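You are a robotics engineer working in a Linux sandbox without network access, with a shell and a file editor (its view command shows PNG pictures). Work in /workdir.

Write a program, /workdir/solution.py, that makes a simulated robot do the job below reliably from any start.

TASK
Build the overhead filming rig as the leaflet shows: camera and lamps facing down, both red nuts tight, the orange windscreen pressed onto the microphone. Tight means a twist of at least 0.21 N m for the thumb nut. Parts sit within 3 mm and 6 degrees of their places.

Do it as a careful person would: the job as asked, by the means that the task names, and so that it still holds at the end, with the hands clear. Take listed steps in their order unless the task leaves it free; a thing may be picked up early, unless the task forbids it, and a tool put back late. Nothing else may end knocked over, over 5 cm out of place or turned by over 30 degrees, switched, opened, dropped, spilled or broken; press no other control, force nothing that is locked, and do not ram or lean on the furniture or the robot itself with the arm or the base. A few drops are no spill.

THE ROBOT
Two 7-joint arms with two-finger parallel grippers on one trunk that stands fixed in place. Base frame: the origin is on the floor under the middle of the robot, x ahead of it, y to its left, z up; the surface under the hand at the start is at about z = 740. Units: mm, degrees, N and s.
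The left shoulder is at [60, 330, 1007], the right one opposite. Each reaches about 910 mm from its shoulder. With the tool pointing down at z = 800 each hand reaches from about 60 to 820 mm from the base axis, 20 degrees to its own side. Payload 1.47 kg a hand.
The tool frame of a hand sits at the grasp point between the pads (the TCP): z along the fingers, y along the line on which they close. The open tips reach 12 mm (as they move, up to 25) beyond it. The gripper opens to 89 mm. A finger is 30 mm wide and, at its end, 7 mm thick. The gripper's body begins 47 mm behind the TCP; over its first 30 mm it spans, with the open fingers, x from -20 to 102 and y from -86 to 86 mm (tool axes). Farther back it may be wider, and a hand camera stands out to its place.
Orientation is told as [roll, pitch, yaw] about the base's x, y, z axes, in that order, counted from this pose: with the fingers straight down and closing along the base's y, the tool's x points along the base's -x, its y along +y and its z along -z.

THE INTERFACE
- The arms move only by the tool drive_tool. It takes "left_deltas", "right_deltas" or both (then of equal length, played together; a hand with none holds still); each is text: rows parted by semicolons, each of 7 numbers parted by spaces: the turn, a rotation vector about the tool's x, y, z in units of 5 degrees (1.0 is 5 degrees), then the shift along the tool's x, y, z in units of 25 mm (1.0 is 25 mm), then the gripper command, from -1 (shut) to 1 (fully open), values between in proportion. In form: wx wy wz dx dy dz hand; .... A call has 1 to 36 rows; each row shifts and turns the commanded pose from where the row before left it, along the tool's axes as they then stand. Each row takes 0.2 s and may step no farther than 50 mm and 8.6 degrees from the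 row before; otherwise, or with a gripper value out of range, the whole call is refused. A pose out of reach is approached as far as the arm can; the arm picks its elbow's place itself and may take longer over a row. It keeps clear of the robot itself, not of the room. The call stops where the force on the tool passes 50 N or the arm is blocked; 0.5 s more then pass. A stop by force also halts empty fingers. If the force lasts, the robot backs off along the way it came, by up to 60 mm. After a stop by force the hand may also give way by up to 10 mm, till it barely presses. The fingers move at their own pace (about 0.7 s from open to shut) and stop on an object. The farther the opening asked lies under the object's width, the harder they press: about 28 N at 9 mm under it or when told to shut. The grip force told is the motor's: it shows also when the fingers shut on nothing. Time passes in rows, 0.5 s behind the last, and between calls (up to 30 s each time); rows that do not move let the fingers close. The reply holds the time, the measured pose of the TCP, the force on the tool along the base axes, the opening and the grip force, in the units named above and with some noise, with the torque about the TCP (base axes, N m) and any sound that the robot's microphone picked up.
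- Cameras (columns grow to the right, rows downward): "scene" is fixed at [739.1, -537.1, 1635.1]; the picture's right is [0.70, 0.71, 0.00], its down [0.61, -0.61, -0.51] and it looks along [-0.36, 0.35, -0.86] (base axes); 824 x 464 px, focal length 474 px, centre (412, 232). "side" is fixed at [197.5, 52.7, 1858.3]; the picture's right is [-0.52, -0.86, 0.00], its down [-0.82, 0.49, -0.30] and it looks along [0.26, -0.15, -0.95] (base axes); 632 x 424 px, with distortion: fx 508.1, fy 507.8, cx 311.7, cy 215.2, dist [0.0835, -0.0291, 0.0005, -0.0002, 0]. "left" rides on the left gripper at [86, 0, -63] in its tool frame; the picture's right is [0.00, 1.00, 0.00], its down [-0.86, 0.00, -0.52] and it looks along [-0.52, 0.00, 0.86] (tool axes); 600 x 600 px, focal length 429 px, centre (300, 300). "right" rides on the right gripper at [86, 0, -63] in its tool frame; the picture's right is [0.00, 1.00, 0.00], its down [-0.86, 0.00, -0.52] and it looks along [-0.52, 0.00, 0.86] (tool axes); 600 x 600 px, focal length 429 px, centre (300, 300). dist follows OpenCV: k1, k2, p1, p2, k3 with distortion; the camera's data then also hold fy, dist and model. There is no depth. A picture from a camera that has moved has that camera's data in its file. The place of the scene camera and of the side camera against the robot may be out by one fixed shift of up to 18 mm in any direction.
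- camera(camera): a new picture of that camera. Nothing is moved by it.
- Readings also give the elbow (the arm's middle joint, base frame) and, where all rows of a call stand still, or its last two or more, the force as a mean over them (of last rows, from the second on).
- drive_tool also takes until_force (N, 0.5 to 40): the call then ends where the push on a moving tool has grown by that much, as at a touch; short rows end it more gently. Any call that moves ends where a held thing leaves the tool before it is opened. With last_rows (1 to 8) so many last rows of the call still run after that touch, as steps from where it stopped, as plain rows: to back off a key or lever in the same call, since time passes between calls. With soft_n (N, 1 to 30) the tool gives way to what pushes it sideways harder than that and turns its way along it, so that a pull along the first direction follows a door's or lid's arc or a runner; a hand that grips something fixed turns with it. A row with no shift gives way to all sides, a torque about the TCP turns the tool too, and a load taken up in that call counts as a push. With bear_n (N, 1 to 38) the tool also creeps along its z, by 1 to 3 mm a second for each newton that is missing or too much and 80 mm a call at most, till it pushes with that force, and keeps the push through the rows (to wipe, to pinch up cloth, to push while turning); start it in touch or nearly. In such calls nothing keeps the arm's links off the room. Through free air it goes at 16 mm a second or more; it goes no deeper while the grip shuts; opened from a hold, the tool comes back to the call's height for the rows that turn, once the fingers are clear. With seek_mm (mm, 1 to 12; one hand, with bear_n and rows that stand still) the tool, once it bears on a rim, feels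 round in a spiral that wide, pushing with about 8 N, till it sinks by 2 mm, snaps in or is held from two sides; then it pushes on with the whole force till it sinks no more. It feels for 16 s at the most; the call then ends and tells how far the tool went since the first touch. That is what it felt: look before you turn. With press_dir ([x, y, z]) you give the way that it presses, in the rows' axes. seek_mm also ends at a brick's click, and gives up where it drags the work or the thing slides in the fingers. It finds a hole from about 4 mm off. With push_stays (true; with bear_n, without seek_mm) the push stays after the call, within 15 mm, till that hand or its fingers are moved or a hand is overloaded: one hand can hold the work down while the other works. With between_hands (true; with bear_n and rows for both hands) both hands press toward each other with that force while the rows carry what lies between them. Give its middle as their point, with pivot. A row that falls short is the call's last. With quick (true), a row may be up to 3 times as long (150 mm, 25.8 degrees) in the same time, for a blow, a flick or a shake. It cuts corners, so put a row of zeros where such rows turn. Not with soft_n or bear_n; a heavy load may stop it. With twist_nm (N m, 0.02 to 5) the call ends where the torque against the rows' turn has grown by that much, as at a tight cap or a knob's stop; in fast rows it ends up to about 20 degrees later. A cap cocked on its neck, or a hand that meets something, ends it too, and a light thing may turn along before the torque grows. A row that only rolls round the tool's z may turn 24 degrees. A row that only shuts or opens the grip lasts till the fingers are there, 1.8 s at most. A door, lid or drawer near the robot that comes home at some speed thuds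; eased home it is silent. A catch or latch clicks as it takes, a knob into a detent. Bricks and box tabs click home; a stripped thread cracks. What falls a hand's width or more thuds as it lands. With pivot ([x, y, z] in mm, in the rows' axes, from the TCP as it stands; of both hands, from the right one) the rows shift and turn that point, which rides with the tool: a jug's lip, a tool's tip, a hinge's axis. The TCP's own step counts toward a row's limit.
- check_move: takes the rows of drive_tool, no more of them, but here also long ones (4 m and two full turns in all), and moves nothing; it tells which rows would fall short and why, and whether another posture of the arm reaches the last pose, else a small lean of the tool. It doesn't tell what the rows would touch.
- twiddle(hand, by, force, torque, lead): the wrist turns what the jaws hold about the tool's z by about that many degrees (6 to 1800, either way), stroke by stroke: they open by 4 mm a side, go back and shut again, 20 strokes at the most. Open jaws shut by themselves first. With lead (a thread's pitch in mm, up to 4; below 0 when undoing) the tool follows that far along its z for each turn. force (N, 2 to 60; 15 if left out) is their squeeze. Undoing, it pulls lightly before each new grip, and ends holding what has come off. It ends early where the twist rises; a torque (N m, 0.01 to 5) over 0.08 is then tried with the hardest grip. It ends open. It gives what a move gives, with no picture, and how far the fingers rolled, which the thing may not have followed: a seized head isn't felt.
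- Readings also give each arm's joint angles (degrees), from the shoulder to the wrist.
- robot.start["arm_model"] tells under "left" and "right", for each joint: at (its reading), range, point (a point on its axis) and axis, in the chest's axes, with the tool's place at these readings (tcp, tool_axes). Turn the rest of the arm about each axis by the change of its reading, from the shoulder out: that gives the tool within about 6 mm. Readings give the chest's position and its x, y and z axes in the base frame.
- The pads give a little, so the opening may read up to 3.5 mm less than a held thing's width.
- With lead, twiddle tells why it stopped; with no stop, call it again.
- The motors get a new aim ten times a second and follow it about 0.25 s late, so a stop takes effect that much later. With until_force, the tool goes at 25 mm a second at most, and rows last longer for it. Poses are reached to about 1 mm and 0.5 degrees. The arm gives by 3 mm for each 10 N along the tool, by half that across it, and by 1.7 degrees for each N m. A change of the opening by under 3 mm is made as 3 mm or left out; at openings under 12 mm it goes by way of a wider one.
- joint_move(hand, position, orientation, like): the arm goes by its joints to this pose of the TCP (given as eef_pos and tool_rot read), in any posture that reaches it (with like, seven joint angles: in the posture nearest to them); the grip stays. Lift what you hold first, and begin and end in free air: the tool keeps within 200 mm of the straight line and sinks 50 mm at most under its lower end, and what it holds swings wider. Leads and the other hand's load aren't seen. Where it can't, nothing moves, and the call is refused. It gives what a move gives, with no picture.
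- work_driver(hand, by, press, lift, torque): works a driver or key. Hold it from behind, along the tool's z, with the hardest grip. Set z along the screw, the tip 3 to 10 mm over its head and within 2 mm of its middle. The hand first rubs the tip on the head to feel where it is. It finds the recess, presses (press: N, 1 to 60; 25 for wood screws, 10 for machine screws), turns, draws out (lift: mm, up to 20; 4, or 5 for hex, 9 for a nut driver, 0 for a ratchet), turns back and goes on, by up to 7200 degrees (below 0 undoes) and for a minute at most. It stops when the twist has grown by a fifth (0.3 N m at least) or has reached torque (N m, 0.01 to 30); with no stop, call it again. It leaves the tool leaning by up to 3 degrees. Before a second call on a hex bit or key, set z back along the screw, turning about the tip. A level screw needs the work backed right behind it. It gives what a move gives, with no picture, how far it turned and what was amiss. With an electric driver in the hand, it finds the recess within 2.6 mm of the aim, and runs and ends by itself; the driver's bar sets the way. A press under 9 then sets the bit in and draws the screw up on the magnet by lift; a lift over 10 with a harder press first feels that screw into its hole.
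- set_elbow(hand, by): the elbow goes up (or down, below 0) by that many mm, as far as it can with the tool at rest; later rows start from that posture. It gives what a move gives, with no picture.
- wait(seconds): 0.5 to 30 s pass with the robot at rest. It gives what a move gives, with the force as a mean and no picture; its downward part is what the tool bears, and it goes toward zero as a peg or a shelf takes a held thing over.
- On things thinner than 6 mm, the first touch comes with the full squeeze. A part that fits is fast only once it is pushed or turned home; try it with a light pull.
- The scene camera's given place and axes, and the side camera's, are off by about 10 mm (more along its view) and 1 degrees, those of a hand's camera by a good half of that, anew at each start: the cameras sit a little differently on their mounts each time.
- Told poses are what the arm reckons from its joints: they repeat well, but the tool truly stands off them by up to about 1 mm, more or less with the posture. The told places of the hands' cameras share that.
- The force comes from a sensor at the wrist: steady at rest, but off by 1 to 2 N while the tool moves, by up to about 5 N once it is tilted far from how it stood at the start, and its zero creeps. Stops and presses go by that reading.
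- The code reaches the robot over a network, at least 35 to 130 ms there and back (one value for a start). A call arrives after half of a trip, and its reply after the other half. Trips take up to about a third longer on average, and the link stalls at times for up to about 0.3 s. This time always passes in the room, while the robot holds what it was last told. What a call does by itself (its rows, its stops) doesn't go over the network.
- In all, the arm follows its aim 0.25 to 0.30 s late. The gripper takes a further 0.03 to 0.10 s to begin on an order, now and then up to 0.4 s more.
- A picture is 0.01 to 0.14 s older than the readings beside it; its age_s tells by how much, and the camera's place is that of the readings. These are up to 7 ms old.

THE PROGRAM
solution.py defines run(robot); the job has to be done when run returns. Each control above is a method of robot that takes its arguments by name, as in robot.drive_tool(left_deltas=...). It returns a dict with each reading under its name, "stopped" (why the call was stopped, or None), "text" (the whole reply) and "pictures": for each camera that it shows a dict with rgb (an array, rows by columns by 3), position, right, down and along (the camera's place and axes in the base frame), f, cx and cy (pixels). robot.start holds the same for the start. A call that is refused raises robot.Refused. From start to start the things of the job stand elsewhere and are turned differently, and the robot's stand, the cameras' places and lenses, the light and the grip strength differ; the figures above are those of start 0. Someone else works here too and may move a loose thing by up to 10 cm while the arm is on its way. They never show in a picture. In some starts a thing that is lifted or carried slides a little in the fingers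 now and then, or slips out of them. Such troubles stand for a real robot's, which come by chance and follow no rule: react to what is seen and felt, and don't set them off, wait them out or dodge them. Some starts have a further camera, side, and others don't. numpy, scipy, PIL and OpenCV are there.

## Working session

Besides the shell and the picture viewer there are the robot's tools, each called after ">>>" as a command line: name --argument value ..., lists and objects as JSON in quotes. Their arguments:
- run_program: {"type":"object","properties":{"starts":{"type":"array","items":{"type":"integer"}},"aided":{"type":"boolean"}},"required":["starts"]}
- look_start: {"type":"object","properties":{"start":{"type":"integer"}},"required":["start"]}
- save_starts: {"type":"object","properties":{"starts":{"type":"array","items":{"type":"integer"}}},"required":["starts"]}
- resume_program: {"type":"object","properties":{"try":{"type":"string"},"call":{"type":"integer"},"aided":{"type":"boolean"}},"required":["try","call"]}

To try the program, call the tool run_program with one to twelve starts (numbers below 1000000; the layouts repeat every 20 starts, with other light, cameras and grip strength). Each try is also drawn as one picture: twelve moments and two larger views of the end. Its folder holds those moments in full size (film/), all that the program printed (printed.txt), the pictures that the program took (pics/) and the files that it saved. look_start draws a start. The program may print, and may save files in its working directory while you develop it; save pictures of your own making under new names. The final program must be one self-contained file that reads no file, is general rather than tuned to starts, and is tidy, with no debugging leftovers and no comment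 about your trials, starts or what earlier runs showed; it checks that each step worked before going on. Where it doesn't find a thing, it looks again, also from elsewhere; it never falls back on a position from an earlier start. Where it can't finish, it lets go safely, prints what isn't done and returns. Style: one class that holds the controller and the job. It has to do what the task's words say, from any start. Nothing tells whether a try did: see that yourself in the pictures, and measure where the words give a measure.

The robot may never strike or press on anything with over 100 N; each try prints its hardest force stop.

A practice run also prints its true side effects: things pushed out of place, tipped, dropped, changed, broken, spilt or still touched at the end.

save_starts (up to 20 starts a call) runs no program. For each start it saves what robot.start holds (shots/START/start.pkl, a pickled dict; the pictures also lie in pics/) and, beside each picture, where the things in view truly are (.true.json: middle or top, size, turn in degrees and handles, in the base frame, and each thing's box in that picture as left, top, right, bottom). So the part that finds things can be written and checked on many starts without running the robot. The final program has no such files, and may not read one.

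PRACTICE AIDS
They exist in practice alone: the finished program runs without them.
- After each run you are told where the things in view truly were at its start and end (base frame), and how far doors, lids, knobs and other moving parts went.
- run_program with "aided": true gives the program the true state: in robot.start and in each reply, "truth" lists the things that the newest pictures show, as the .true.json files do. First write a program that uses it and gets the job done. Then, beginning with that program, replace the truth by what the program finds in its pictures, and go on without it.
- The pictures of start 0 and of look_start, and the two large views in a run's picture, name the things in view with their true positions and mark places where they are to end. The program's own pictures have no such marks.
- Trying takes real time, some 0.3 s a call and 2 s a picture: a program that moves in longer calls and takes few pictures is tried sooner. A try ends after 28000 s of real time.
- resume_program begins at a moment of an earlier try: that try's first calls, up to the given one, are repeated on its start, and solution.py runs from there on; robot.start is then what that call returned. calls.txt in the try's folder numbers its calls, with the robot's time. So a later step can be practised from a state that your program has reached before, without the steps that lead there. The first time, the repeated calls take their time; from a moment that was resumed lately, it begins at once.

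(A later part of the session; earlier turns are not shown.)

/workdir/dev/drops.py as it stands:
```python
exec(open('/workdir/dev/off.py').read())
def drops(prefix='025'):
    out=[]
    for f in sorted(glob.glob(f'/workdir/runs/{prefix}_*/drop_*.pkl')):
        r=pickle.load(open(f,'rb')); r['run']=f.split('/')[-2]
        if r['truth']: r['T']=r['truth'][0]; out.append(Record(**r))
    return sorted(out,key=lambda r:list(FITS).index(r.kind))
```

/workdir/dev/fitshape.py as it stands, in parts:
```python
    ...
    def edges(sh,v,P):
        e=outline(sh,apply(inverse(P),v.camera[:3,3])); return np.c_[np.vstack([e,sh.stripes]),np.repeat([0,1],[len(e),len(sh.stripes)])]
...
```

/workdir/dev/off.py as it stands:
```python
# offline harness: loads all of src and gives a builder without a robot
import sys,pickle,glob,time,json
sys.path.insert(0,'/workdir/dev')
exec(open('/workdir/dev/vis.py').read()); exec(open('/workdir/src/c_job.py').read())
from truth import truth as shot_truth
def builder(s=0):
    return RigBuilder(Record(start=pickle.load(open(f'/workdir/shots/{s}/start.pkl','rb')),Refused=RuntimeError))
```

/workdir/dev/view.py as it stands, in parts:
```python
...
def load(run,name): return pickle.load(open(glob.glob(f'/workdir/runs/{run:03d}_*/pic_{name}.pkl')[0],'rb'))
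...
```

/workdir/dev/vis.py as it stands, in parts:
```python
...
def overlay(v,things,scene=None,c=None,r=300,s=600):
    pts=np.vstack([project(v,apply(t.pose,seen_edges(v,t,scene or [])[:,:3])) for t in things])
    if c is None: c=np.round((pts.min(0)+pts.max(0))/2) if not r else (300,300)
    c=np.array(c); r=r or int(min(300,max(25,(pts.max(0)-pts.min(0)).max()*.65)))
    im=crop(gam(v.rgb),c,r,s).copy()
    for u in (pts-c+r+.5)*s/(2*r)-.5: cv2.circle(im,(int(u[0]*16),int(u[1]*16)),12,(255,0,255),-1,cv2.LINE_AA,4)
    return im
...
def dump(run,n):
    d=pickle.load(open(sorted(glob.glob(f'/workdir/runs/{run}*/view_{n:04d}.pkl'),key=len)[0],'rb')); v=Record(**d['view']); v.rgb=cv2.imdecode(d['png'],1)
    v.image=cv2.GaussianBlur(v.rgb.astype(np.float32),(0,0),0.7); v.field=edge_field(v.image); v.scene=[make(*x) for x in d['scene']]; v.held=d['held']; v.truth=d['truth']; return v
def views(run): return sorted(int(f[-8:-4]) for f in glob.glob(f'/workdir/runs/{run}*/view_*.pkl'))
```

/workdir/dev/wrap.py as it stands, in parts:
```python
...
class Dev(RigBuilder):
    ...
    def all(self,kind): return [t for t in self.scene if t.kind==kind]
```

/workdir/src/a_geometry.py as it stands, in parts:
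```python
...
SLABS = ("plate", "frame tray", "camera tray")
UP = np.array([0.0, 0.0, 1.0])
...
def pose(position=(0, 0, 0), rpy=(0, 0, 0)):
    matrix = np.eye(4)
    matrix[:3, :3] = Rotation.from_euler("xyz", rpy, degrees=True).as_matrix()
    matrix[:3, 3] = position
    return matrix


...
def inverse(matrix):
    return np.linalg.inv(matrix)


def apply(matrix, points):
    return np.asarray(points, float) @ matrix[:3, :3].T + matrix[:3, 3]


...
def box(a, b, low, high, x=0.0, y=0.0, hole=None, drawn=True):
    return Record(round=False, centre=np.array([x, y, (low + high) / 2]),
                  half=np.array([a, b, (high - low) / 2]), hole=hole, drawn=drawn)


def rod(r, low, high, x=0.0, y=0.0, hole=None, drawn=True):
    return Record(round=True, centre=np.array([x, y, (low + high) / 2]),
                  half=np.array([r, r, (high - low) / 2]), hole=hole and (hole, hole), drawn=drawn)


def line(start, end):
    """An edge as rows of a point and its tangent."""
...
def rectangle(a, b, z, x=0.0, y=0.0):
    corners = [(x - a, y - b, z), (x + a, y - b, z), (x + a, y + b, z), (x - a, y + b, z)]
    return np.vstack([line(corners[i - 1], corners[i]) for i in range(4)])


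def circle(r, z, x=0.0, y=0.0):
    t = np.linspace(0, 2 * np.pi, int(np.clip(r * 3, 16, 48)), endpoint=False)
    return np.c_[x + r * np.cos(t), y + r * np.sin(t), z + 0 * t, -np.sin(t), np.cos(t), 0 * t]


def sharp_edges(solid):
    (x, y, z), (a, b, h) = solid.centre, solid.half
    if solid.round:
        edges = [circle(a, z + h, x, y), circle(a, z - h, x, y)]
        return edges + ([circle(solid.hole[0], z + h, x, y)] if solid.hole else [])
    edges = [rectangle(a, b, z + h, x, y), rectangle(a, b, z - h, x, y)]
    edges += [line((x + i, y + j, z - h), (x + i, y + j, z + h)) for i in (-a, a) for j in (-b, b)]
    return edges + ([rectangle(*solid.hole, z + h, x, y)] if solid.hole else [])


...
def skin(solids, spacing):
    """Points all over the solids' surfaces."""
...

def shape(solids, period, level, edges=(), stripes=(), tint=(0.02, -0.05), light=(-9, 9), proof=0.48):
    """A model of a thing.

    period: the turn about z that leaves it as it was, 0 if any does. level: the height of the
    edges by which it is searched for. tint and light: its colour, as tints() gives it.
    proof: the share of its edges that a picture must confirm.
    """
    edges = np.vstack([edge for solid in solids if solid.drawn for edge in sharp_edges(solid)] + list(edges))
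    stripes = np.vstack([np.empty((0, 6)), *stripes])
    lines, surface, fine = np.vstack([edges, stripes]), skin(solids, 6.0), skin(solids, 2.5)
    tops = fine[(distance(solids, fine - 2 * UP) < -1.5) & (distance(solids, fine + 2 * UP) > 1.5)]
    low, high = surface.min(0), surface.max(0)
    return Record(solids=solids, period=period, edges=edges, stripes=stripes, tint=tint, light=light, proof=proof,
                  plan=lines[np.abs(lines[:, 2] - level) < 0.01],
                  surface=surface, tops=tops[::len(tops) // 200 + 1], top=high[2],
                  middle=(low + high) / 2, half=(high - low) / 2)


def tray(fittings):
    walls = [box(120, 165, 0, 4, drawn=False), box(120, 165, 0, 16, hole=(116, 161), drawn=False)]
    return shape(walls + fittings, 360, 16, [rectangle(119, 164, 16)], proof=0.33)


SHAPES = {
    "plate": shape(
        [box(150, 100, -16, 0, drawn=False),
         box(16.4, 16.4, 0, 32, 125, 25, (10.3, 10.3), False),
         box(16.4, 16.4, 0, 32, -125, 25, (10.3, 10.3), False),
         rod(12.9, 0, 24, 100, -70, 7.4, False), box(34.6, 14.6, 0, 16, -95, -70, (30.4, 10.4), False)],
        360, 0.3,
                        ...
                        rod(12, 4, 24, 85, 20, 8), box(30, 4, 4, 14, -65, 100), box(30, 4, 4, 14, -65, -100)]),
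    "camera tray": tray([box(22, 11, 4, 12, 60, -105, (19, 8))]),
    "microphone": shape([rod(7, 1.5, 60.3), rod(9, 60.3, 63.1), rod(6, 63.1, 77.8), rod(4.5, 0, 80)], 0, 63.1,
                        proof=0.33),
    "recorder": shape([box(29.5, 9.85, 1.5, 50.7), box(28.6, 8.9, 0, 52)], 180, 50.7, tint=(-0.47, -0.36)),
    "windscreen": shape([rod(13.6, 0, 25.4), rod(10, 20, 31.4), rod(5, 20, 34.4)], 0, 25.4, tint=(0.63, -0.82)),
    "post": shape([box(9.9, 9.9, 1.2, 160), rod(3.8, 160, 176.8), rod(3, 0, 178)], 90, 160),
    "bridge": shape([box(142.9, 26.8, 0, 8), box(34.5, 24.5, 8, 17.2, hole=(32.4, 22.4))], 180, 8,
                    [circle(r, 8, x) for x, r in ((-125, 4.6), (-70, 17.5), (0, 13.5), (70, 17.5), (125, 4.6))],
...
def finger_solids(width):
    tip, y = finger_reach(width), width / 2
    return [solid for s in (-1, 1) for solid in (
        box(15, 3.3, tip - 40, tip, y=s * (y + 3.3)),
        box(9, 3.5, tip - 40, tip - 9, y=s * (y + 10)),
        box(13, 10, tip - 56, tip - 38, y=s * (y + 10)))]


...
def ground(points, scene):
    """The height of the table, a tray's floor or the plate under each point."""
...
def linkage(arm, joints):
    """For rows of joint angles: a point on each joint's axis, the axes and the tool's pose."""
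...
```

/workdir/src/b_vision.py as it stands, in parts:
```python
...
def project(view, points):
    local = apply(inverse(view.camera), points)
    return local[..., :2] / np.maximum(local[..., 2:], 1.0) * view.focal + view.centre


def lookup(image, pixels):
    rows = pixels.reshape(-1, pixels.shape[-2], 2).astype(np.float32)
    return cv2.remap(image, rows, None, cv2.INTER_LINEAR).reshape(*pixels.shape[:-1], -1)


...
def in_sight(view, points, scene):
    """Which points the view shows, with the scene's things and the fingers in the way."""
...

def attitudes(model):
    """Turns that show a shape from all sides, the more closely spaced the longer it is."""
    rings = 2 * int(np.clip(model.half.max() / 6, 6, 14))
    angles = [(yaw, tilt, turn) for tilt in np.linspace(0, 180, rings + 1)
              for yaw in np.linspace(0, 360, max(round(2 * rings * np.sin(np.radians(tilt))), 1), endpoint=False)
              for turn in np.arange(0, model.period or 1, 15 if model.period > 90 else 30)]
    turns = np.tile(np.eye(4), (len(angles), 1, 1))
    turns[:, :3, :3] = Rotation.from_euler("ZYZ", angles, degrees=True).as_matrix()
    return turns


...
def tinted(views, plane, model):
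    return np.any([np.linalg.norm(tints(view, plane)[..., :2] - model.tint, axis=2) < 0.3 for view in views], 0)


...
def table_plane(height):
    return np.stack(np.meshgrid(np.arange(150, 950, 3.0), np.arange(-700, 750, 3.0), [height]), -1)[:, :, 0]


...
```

View /workdir/v/out.png

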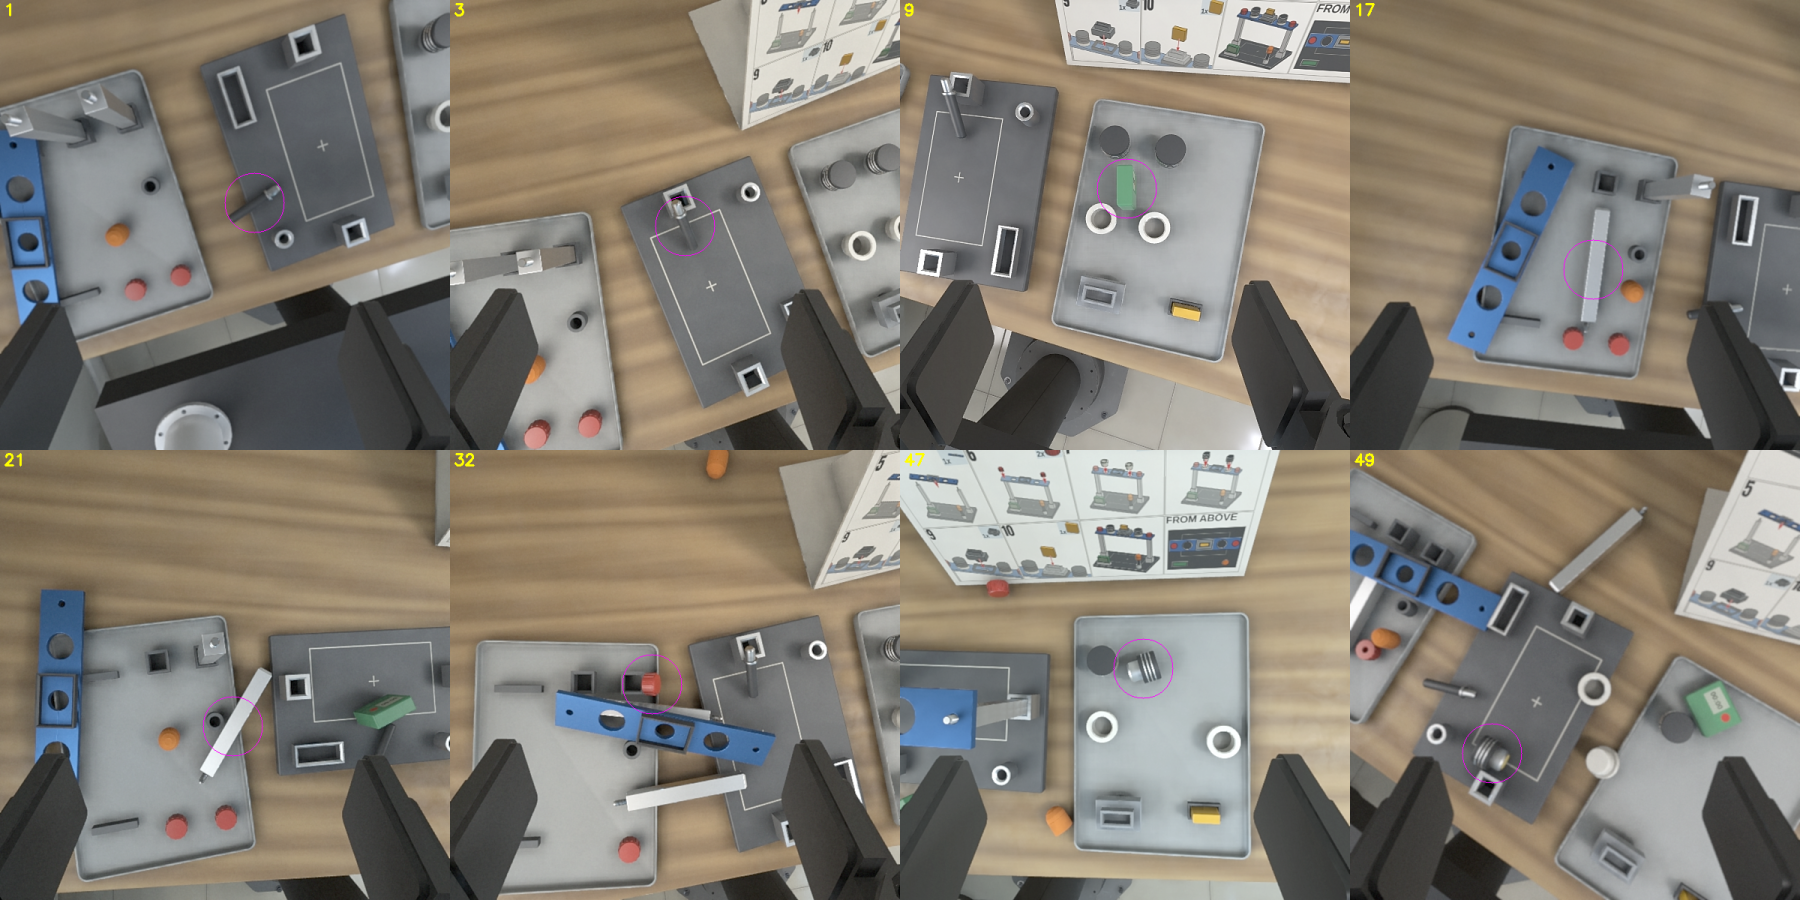

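```bash
cd /workdir && cat > dev/t8.py <<'EOF'
exec(open('/workdir/dev/drops.py').read())
for run in sorted(glob.glob('/workdir/runs/026_*'))[:12]:
    run=run.split('/')[-1]
    f=sorted(glob.glob(f'/workdir/runs/{run}/state_*.pkl'))[0]
    import types; st=pickle.load(open(f,'rb')); S=st['scene']
    tr=next(t for t in S if t.kind=='camera tray'); c=next(t for t in S if t.kind=='camera'); b=next(t for t in S if t.kind=='battery')
    print(run,apply(inverse(tr.pose),c.pose[:3,3]),apply(inverse(tr.pose),b.pose[:3,3]), [ (apply(inverse(tr.pose),t.pose[:3,3])[:2]).round() for t in S if t.kind=='recorder'])
B=builder(0); a=B.arms['left']; j=np.array([B.reading['left_joint angles']]); P=linkage(a,j)[0][0]; print(P, B.reading['left_elbow'],B.reading['left_eef_pos'])
D=drops(); ims=[]
for i in (58,61,59):
    r=D[i]; v=dump(r.run,r.near[0]); tr=next(t for t in v.scene if t.kind=='camera tray'); ims.append(overlay(v,[tr],v.scene))
for i in (6,7,10):
    r=D[i]; v=dump(r.run,r.near[1]); ims.append(gam(v.rgb))
cv2.imwrite('v/out.png',np.vstack([np.hstack(ims[:3]),np.hstack(ims[3:])])[...,::-1])
EOF
OMP_NUM_THREADS=1 python3 dev/t8.py
```

```text
026_start40 [ -54.85 -105.93    5.66] [  59.83 -105.51    6.21] [array([76., 46.])]
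026_start42 [ -55.08 -105.22    4.11] [  60.6  -105.4     3.36] [array([76., 48.])]
026_start43 [ -54.52 -105.12    4.6 ] [  60.16 -104.86    4.59] [array([75., 48.])]
026_start44 [ -55.21 -105.36    4.56] [  59.82 -105.15    3.71] [array([75., 47.])]
026_start45 [ -55.21 -105.1     4.44] [  59.89 -104.79    4.18] [array([75., 48.])]
026_start48 [ -55.16 -104.52    5.16] [  59.93 -104.84    4.04] [array([75., 48.])]
026_start49 [ -54.84 -105.53    4.32] [  60.21 -105.28    3.61] [array([75., 48.])]
026_start51 [ -55.02 -105.15    4.22] [  60.28 -105.13    3.81] [array([76., 48.])]
026_start52 [ -55.75 -106.47    2.16] [  59.72 -105.73    2.13] [array([75., 48.])]
026_start57 [ -55.25 -105.23    3.26] [  60.11 -105.47    1.46] [array([76., 48.])]
026_start58 [ -54.53 -104.61    5.09] [  60.53 -105.25    4.03] [array([76., 48.])]
026_start59 [ -55.33 -104.84    4.3 ] [  59.6  -104.93    3.73] [array([75., 48.])]
[[  60.    330.1  1007.  ]
 [  60.    330.1  1007.  ]
 [ 143.5   312.98 1287.37]
 [ 182.37  280.45 1273.76]
 [ 461.33   68.65 1299.36]
 [ 461.33   68.65 1299.36]
 [ 520.46   21.07 1202.3 ]] [182.0, 280.1, 1273.9] [520.7, 21.3, 1052.7]
```

View /workdir/v/out.png

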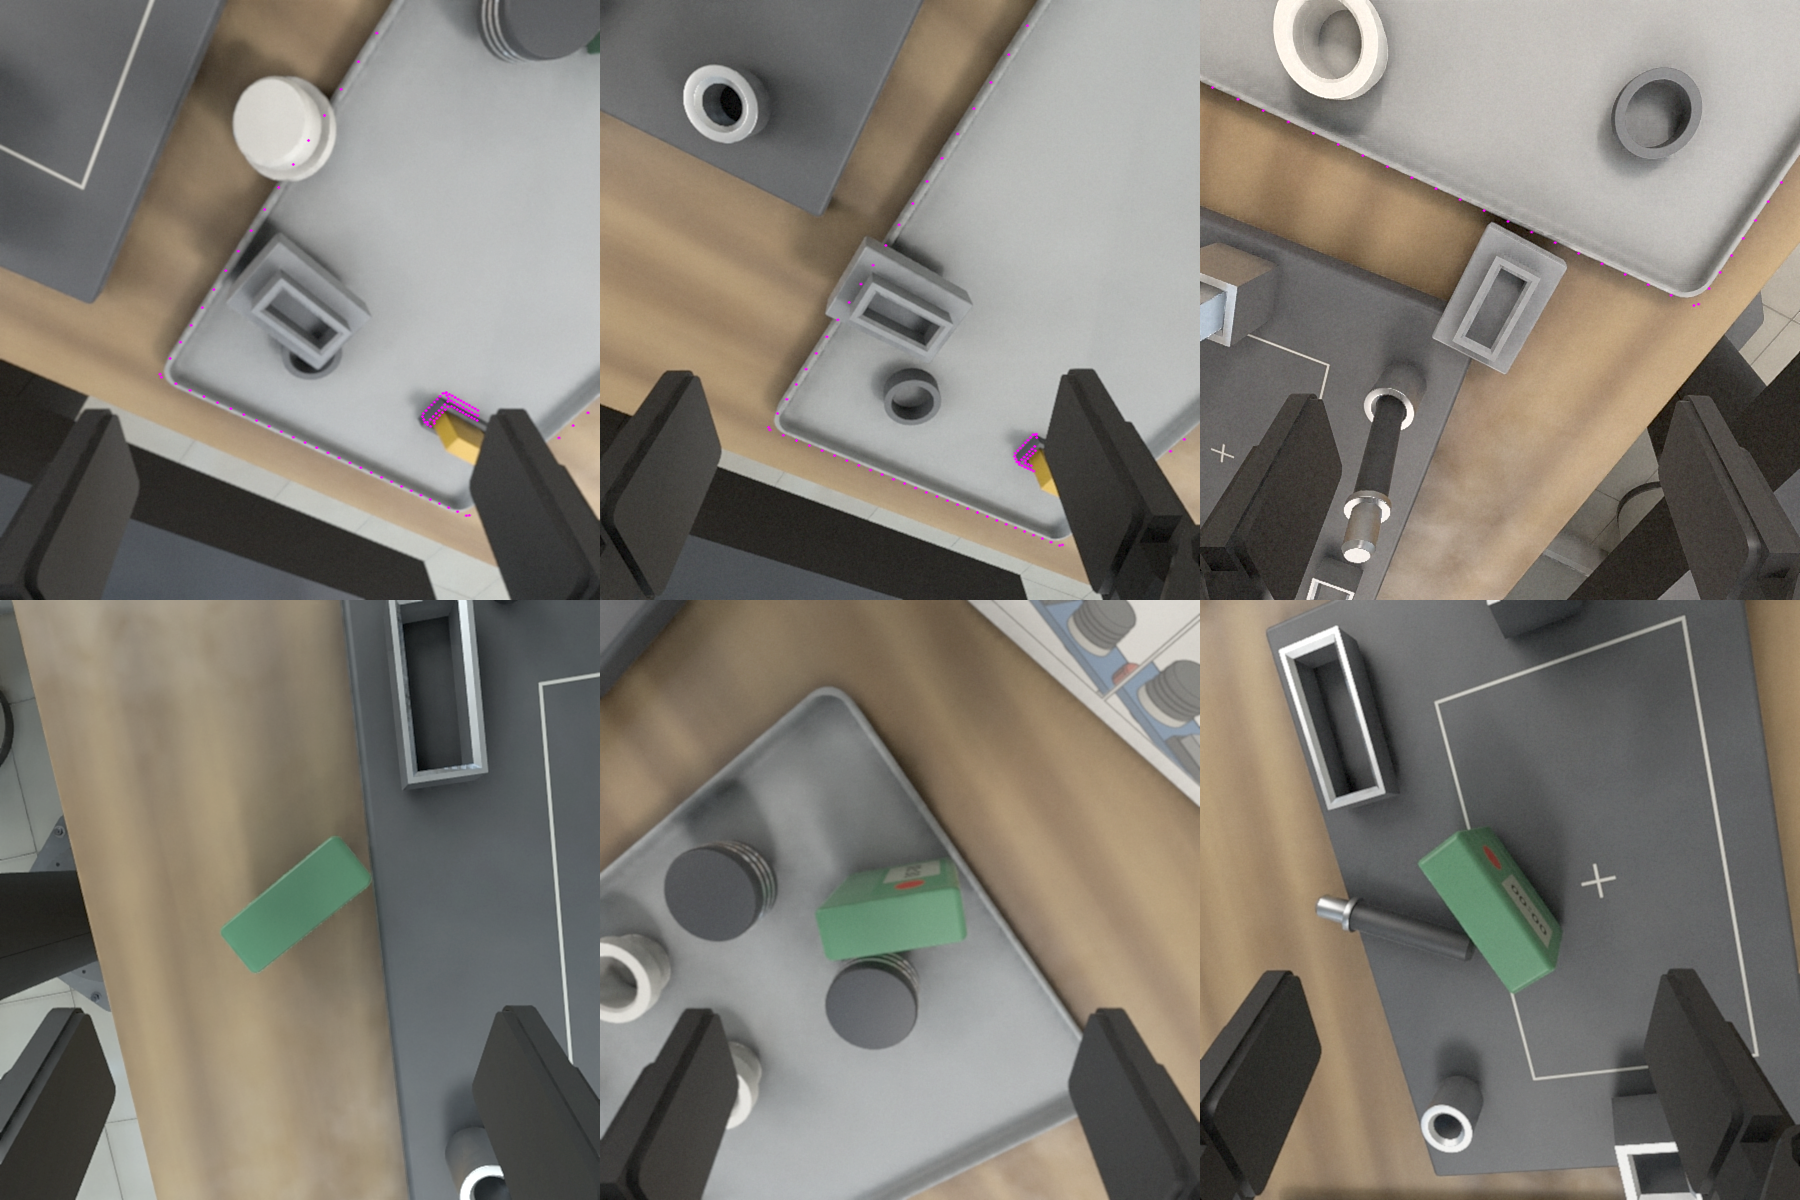

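```bash
cd /workdir && cat > dev/t8.py <<'EOF'
exec(open('/workdir/dev/drops.py').read())
D=drops(); PP=pickle.load(open('v/poses.pkl','rb'))
r=D[10]; P=PP[10]@pose((0,0,26),(180,0,0))@pose((0,0,-26)); ims=[]
def face(v,P,y):
    g=np.stack(np.meshgrid(np.arange(-35,35,.1),[y],np.arange(58,-6,-.1)),-1)[0].transpose(1,0,2)
    im=lookup(gam(v.rgb).astype(np.float32),project(v,apply(P,g))).astype(np.uint8).copy()
    for x in range(-30,31,10): cv2.line(im,((x+35)*10,0),((x+35)*10,640),(255,0,255),1)
    for z in range(0,51,10): cv2.line(im,(0,(58-z)*10),(700,(58-z)*10),(255,0,255),1)
    return im
v=dump(r.run,r.near[1]); ims.append(face(v,P,9.85*np.sign(apply(inverse(P),v.camera[:3,3])[1])))
run='026_start40'; best=[]
for n in views(run)[:40]:
    v=dump(run,n)
    for t in v.scene:
        if t.kind=='recorder':
            e=apply(inverse(t.pose),v.camera[:3,3])-[0,0,26]; u=project(v,apply(t.pose,[0,0,26]))
            if np.abs(u-300).max()<250 and not v.held: best.append((abs(e[1])/np.linalg.norm(e)**2,n,np.sign(e[1]),t.pose))
best.sort(key=lambda b:-b[0])
for sg in (1,-1):
    b=next(b for b in best if b[2]==sg); ims.append(face(dump(run,b[1]),b[3],9.85*sg))
SHAPES['camera tray']=tray([box(22, 11, 4, 12, 60, -105, (19, 8)),rod(16,4,14,-55,-105,13)])
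row=[]
for i,k in ((59,0),(59,1),(61,0)):
    r=D[i]; v=dump(r.run,r.near[k]); tr=next(t for t in v.scene if t.kind=='camera tray'); row.append(overlay(v,[tr],v.scene,c=np.round(project(v,apply(tr.pose,(-55,-105,10)))),r=70,s=700))
cv2.imwrite('v/out.png',np.vstack([np.hstack(ims),np.hstack(row)])[...,::-1])
EOF
OMP_NUM_THREADS=1 python3 dev/t8.py
```

```text
Traceback (most recent call last):
  File "/workdir/dev/t8.py", line 20, in <module>
    b=next(b for b in best if b[2]==sg); ims.append(face(dump(run,b[1]),b[3],9.85*sg))
StopIteration
```

View /workdir/v/out.png

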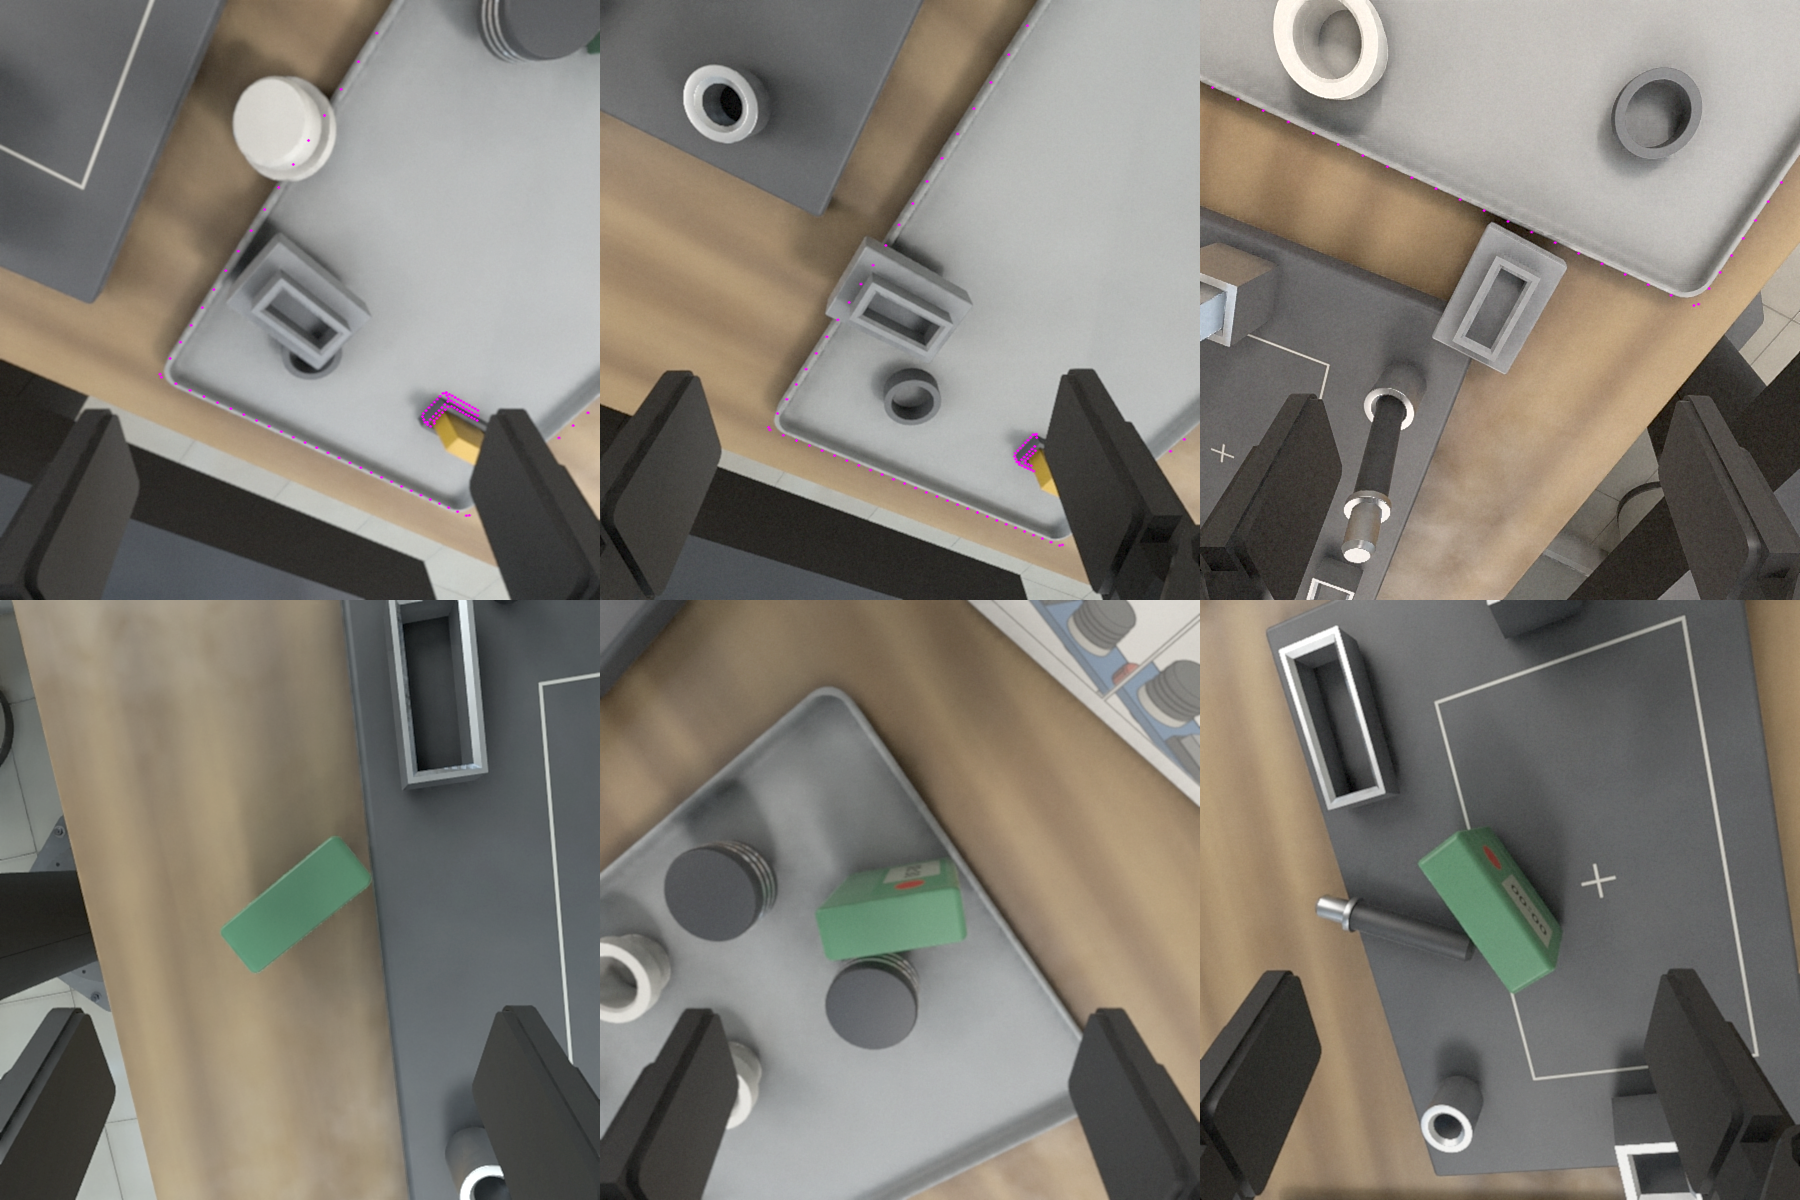

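```bash
cd /workdir && sed -i "s/^run='026_start40'; best=\[\]/run='026_start42'; best=[]/; s/for sg in (1,-1):/for b in best[:2]:/; s/b=next(b for b in best if b\[2\]==sg); /sg=b[2]; /" dev/t8.py && sed -i "s#cv2.imwrite('v/out.png',\(.*\)\[...,::-1\])#cv2.imwrite('v/out.png',cv2.resize(\1,None,fx=.6,fy=.6,interpolation=cv2.INTER_AREA)[...,::-1])#" dev/t8.py && OMP_NUM_THREADS=1 python3 dev/t8.py && echo ok
```

```text
ok
```

View /workdir/v/out.png

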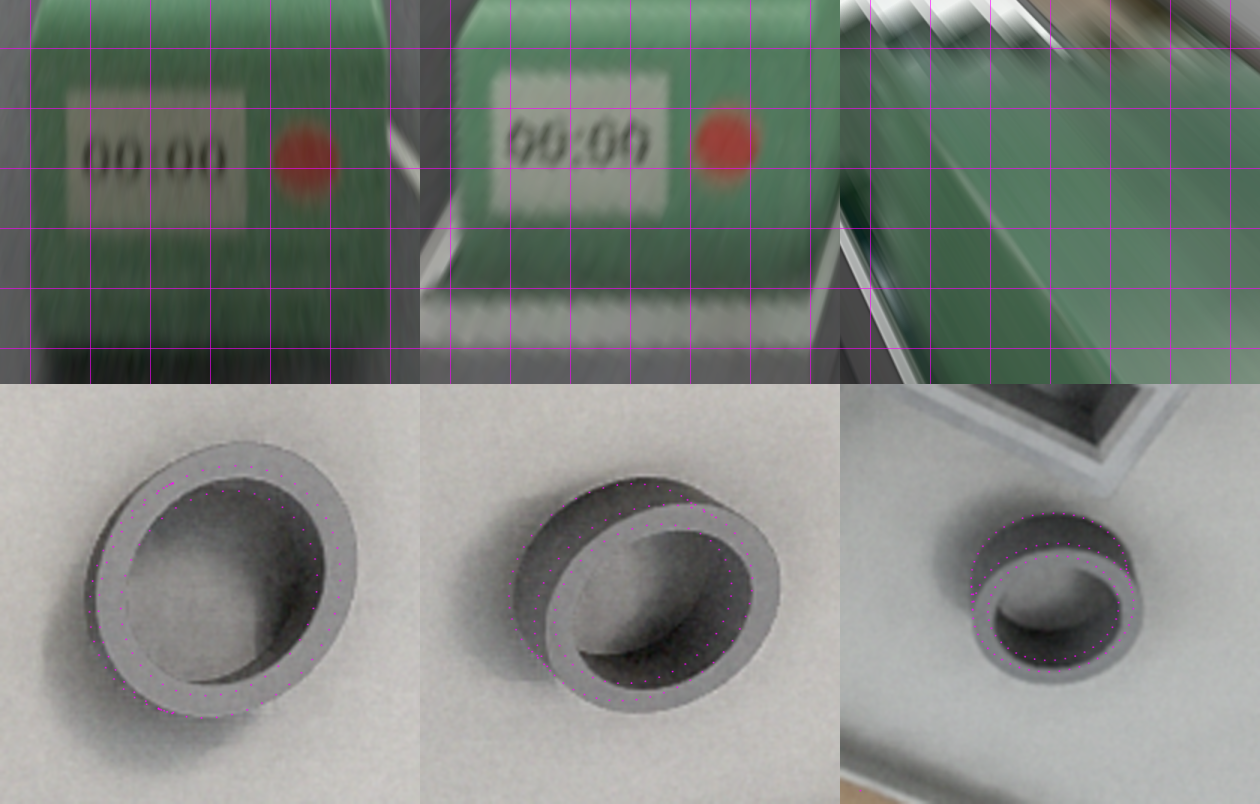

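```bash
cd /workdir && cat >> dev/t8.py <<'EOF'
v=dump(D[10].run,D[10].near[1]); print(np.sign(apply(inverse(P),v.camera[:3,3])[1]),[b[2] for b in best[:2]])
EOF
OMP_NUM_THREADS=1 python3 dev/t8.py; grep -h "slipped\|left the tool" runs/026_*/log.txt runs/02[2-4]_*/log.txt | cut -c1-400 | head
```

```text
-1.0 [np.float64(-1.0), np.float64(-1.0)]
DROP the microphone slipped out of the fingers held for 2.5 s
SETBACK the microphone slipped out of the fingers
  #254 t350.0 l joint  p[371.5, -214.1, 913.6] [-1.5, -3.9, 135.2] e[ -55.7 -156.8 -141.9] F[-0.6, 1.5, -7.9] T[-0.1, -0.07, 0.01] w0.0 J[59, 37, 0, 71, 0, 74, 15] heard: thud stopped (left hand): the held thing left the tool; the commanded pose is now the measured one
```

```bash
cd /workdir && python3 - <<'EOF'
import re
p='src/a_geometry.py'; s=open(p).read()
s=s.replace('''def sharp_edges(solid):''','''def turned(edges, rpy):
    return apply(pose(rpy=rpy), edges.reshape(-1, 3)).reshape(-1, 6)


def sharp_edges(solid):''')
s=s.replace('''    low, high = surface.min(0), surface.max(0)
    return Record(solids=solids, period=period, edges=edges, stripes=stripes, tint=tint, light=light, proof=proof,
                  plan=lines[np.abs(lines[:, 2] - level) < 0.01],
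                  surface=surface, tops=tops[::len(tops) // 200 + 1], top=high[2],
                  middle=(low + high) / 2, half=(high - low) / 2)
''','''    low, high = surface.min(0), surface.max(0)
    return Record(solids=solids, period=period, edges=edges, stripes=stripes, tint=tint, light=light, proof=proof,
                  plan=lines[np.abs(lines[:, 2] - level) < 0.01], surface=surface, tops=tops[::len(tops) // 200 + 1],
                  details=np.vstack([lines[:, :3], *map(details, solids)]),
                  middle=(low + high) / 2, half=(high - low) / 2)
''')
s=s.replace('''def shape(solids, period''','''def details(solid):
    """Points close together all over a solid, but for the bare top of a broad one."""
    points = skin([solid], 2.5)
    return points[(np.abs(points - solid.centre) > solid.half - 5)[:, :2].any(1) | (solid.half[0] < 100)]


def shape(solids, period''')
s=s.replace('''tray([box(22, 11, 4, 12, 60, -105, (19, 8))])''','''tray([box(22, 11, 4, 12, 60, -105, (19, 8)), rod(18, 4, 16, -55, -105, 14, False)])''')
s=s.replace('''    "recorder": shape([box(29.5, 9.85, 1.5, 50.7), box(28.6, 8.9, 0, 52)], 180, 50.7, tint=(-0.47, -0.36)),
''','''    "recorder": shape([box(29.5, 9.85, 1.5, 50.7), box(28.6, 8.9, 0, 52)], 180, 50.7,
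                      [turned(mark, (90, 0, turn)) for turn in (0, 180)
                       for mark in (rectangle(15, 12, 9.85, -9, 32), circle(5.7, 9.85, 16, 32))], tint=(-0.47, -0.36)),
''')
s=s.replace('''rod(12.9, 0, 24, 100, -70, 7.4, False), box(34.6''','''rod(12.9, 0, 24, 100, -70, 7.4, False), box(34.6''')
open(p,'w').write(s)
p='src/b_vision.py'; s=open(p).read()
s=s.replace('''def attitudes(model):''','''def unexplained(view, scene):
    """The view with the known things and the fingers wiped from its edge field."""
    clouds = [apply(thing.pose, thing.shape.details) for thing in scene]
    pixels = project(view, np.vstack([apply(view.tool, skin(finger_solids(view.width), 2.0)), *clouds]))
    columns, rows = pixels[(np.abs(pixels - view.centre) < view.centre).all(1)].round().astype(int).T
    known = np.zeros(view.field.shape[:2], np.uint8)
    known[rows, columns] = 1
    known = cv2.dilate(known, cv2.getStructuringElement(cv2.MORPH_ELLIPSE, (11, 11)))
    return Record(**{**vars(view), "field": view.field * (1 - known[..., None])})


def stray_spots(model, views, scene, centre, count):
    """Places on the ground, the likeliest first, where something of the shape's colour lies that the scene lacks."""
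    plane = table_plane(0)
    plane[..., 2] = ground(plane, scene)
    middles, corners, seen = plane + 12 * UP, 0.0, 0.5
    for view in views:
        field = unexplained(view, scene).field
        field = cv2.GaussianBlur(np.dstack([field, np.linalg.norm(field, axis=2)]) * np.linalg.norm(field, axis=2, keepdims=True), (0, 0), 10)
        field = lookup(field, project(view, middles))
        visible = in_sight(view, middles.reshape(-1, 3), [thing for thing in scene if thing.kind not in SLABS]).reshape(plane.shape[:2])
        corners = corners + visible * np.sqrt(np.maximum(field[..., 2] - np.linalg.norm(field[..., :2], axis=2), 0))
        seen = seen + visible
    merit = corners / seen * np.minimum(cv2.blur(tinted(views, middles, model).astype(np.float32), (7, 7)), 0.3)
    merit /= 1 + (np.linalg.norm((plane - centre)[..., :2], axis=2) / 300) ** 2
    spots = []
    for _ in range(count):
        spots.append(plane[np.unravel_index(merit.argmax(), merit.shape)])
        merit[np.linalg.norm(plane - spots[-1], axis=2) < 40] = -1
    return spots


def attitudes(model):''')
open(p,'w').write(s)
EOF
grep -n "shape.top\b" src/*.py
cat > dev/t9.py <<'EOF'
exec(open('/workdir/dev/drops.py').read())
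D=drops(); out=[]; ims=[]
for i,r in enumerate(D):
    if r.kind=='bridge' or r.T['centre'][2]<700: continue
    V=[dump(r.run,n) for n in r.far]; c=np.array(r.T['centre']); scene=V[0].scene
    st=pickle.load(open(sorted(glob.glob(f'/workdir/runs/{r.run}/view_*.pkl'))[0],'rb'))
    earlier=[(np.array(q.T['centre']),np.linalg.norm(SHAPES[q.kind].half)+20) for q in D if q.run==r.run and q.far[0]<r.far[0]]
    t=time.time(); S=stray_spots(SHAPES[r.kind],V,scene,r.at,16); t=time.time()-t
    R=25+.8*np.linalg.norm(SHAPES[r.kind].half)
    S2=[s for s in S if np.linalg.norm((s-c)[:2])<R or all(np.linalg.norm((s-e)[:2])>d for e,d in earlier)]
    k=next((k for k,s in enumerate(S2) if np.linalg.norm((s-c)[:2])<R),None)
    out.append(f"{i}{r.kind[:3]}:{k}"+(f"({np.linalg.norm((S2[k]-c)[:2]):.0f})" if k is not None else ''))
    if k is None or k>1:
        v=V[1]; im=gam(v.rgb).copy(); im[(unexplained(v,scene).field==0).all(2)]//=2
        u=project(v,c); cv2.circle(im,(int(u[0]),int(u[1])),30,(255,0,255),1); cv2.putText(im,str(i),(5,20),0,.7,(255,255,0),2)
        for j,s in enumerate(S2[:5]): u=project(v,s+12*UP); cv2.putText(im,str(j),(int(u[0])-6,int(u[1])+6),0,.7,(0,255,0),2)
        ims.append(cv2.resize(im,(400,400),interpolation=cv2.INTER_AREA))
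print(' '.join(out),t); ims=ims[:12]
while len(ims)%4: ims.append(ims[0]*0)
cv2.imwrite('v/out.png',np.vstack([np.hstack(ims[i:i+4]) for i in range(0,len(ims),4)])[...,::-1])
EOF
OMP_NUM_THREADS=1 python3 dev/t9.py
```

```text
src/c_job.py:406:        lift = max(45, part.shape.top - grasp.lowest + 15)
src/c_job.py:517:        self.rise(max(45, part.shape.top - part.grasp.lowest + 15))
0mic:0(7) 1mic:0(23) 2mic:9(45) 3mic:5(32) 4mic:0(56) 5mic:0(10) 6rec:0(20) 7rec:0(29) 9rec:0(20) 10rec:0(29) 11win:0(8) 12win:0(8) 13win:0(8) 14win:0(13) 15win:0(9) 16win:0(9) 17pos:0(82) 18pos:0(75) 19pos:0(86) 20pos:0(53) 21pos:0(86) 22pos:0(64) 23pos:1(85) 28nut:0(11) 29nut:0(2) 30nut:0(9) 31nut:1(6) 32nut:0(24) 33nut:0(2) 34nut:0(7) 35nut:0(1) 36nut:0(6) 37dif:0(9) 38dif:1(14) 39dif:2(9) 40dif:0(11) 41dif:0(11) 42dif:2(9) 43dif:0(4) 44dif:0(15) 45dif:1(14) 46dif:0(10) 47lam:0(10) 48lam:0(39) 49lam:2(9) 50lam:0(16) 51lam:0(13) 52lam:2(38) 53lam:0(8) 54lam:0(34) 55lam:1(26) 56lam:1(13) 57cam:3(12) 58cam:0(17) 59cam:0(18) 60cam:0(24) 61cam:0(21) 62cam:3(32) 63bat:1(21) 64bat:0(17) 65bat:0(17) 66bat:0(24) 67bat:0(16) 68bat:0(16) 0.2745504379272461
```

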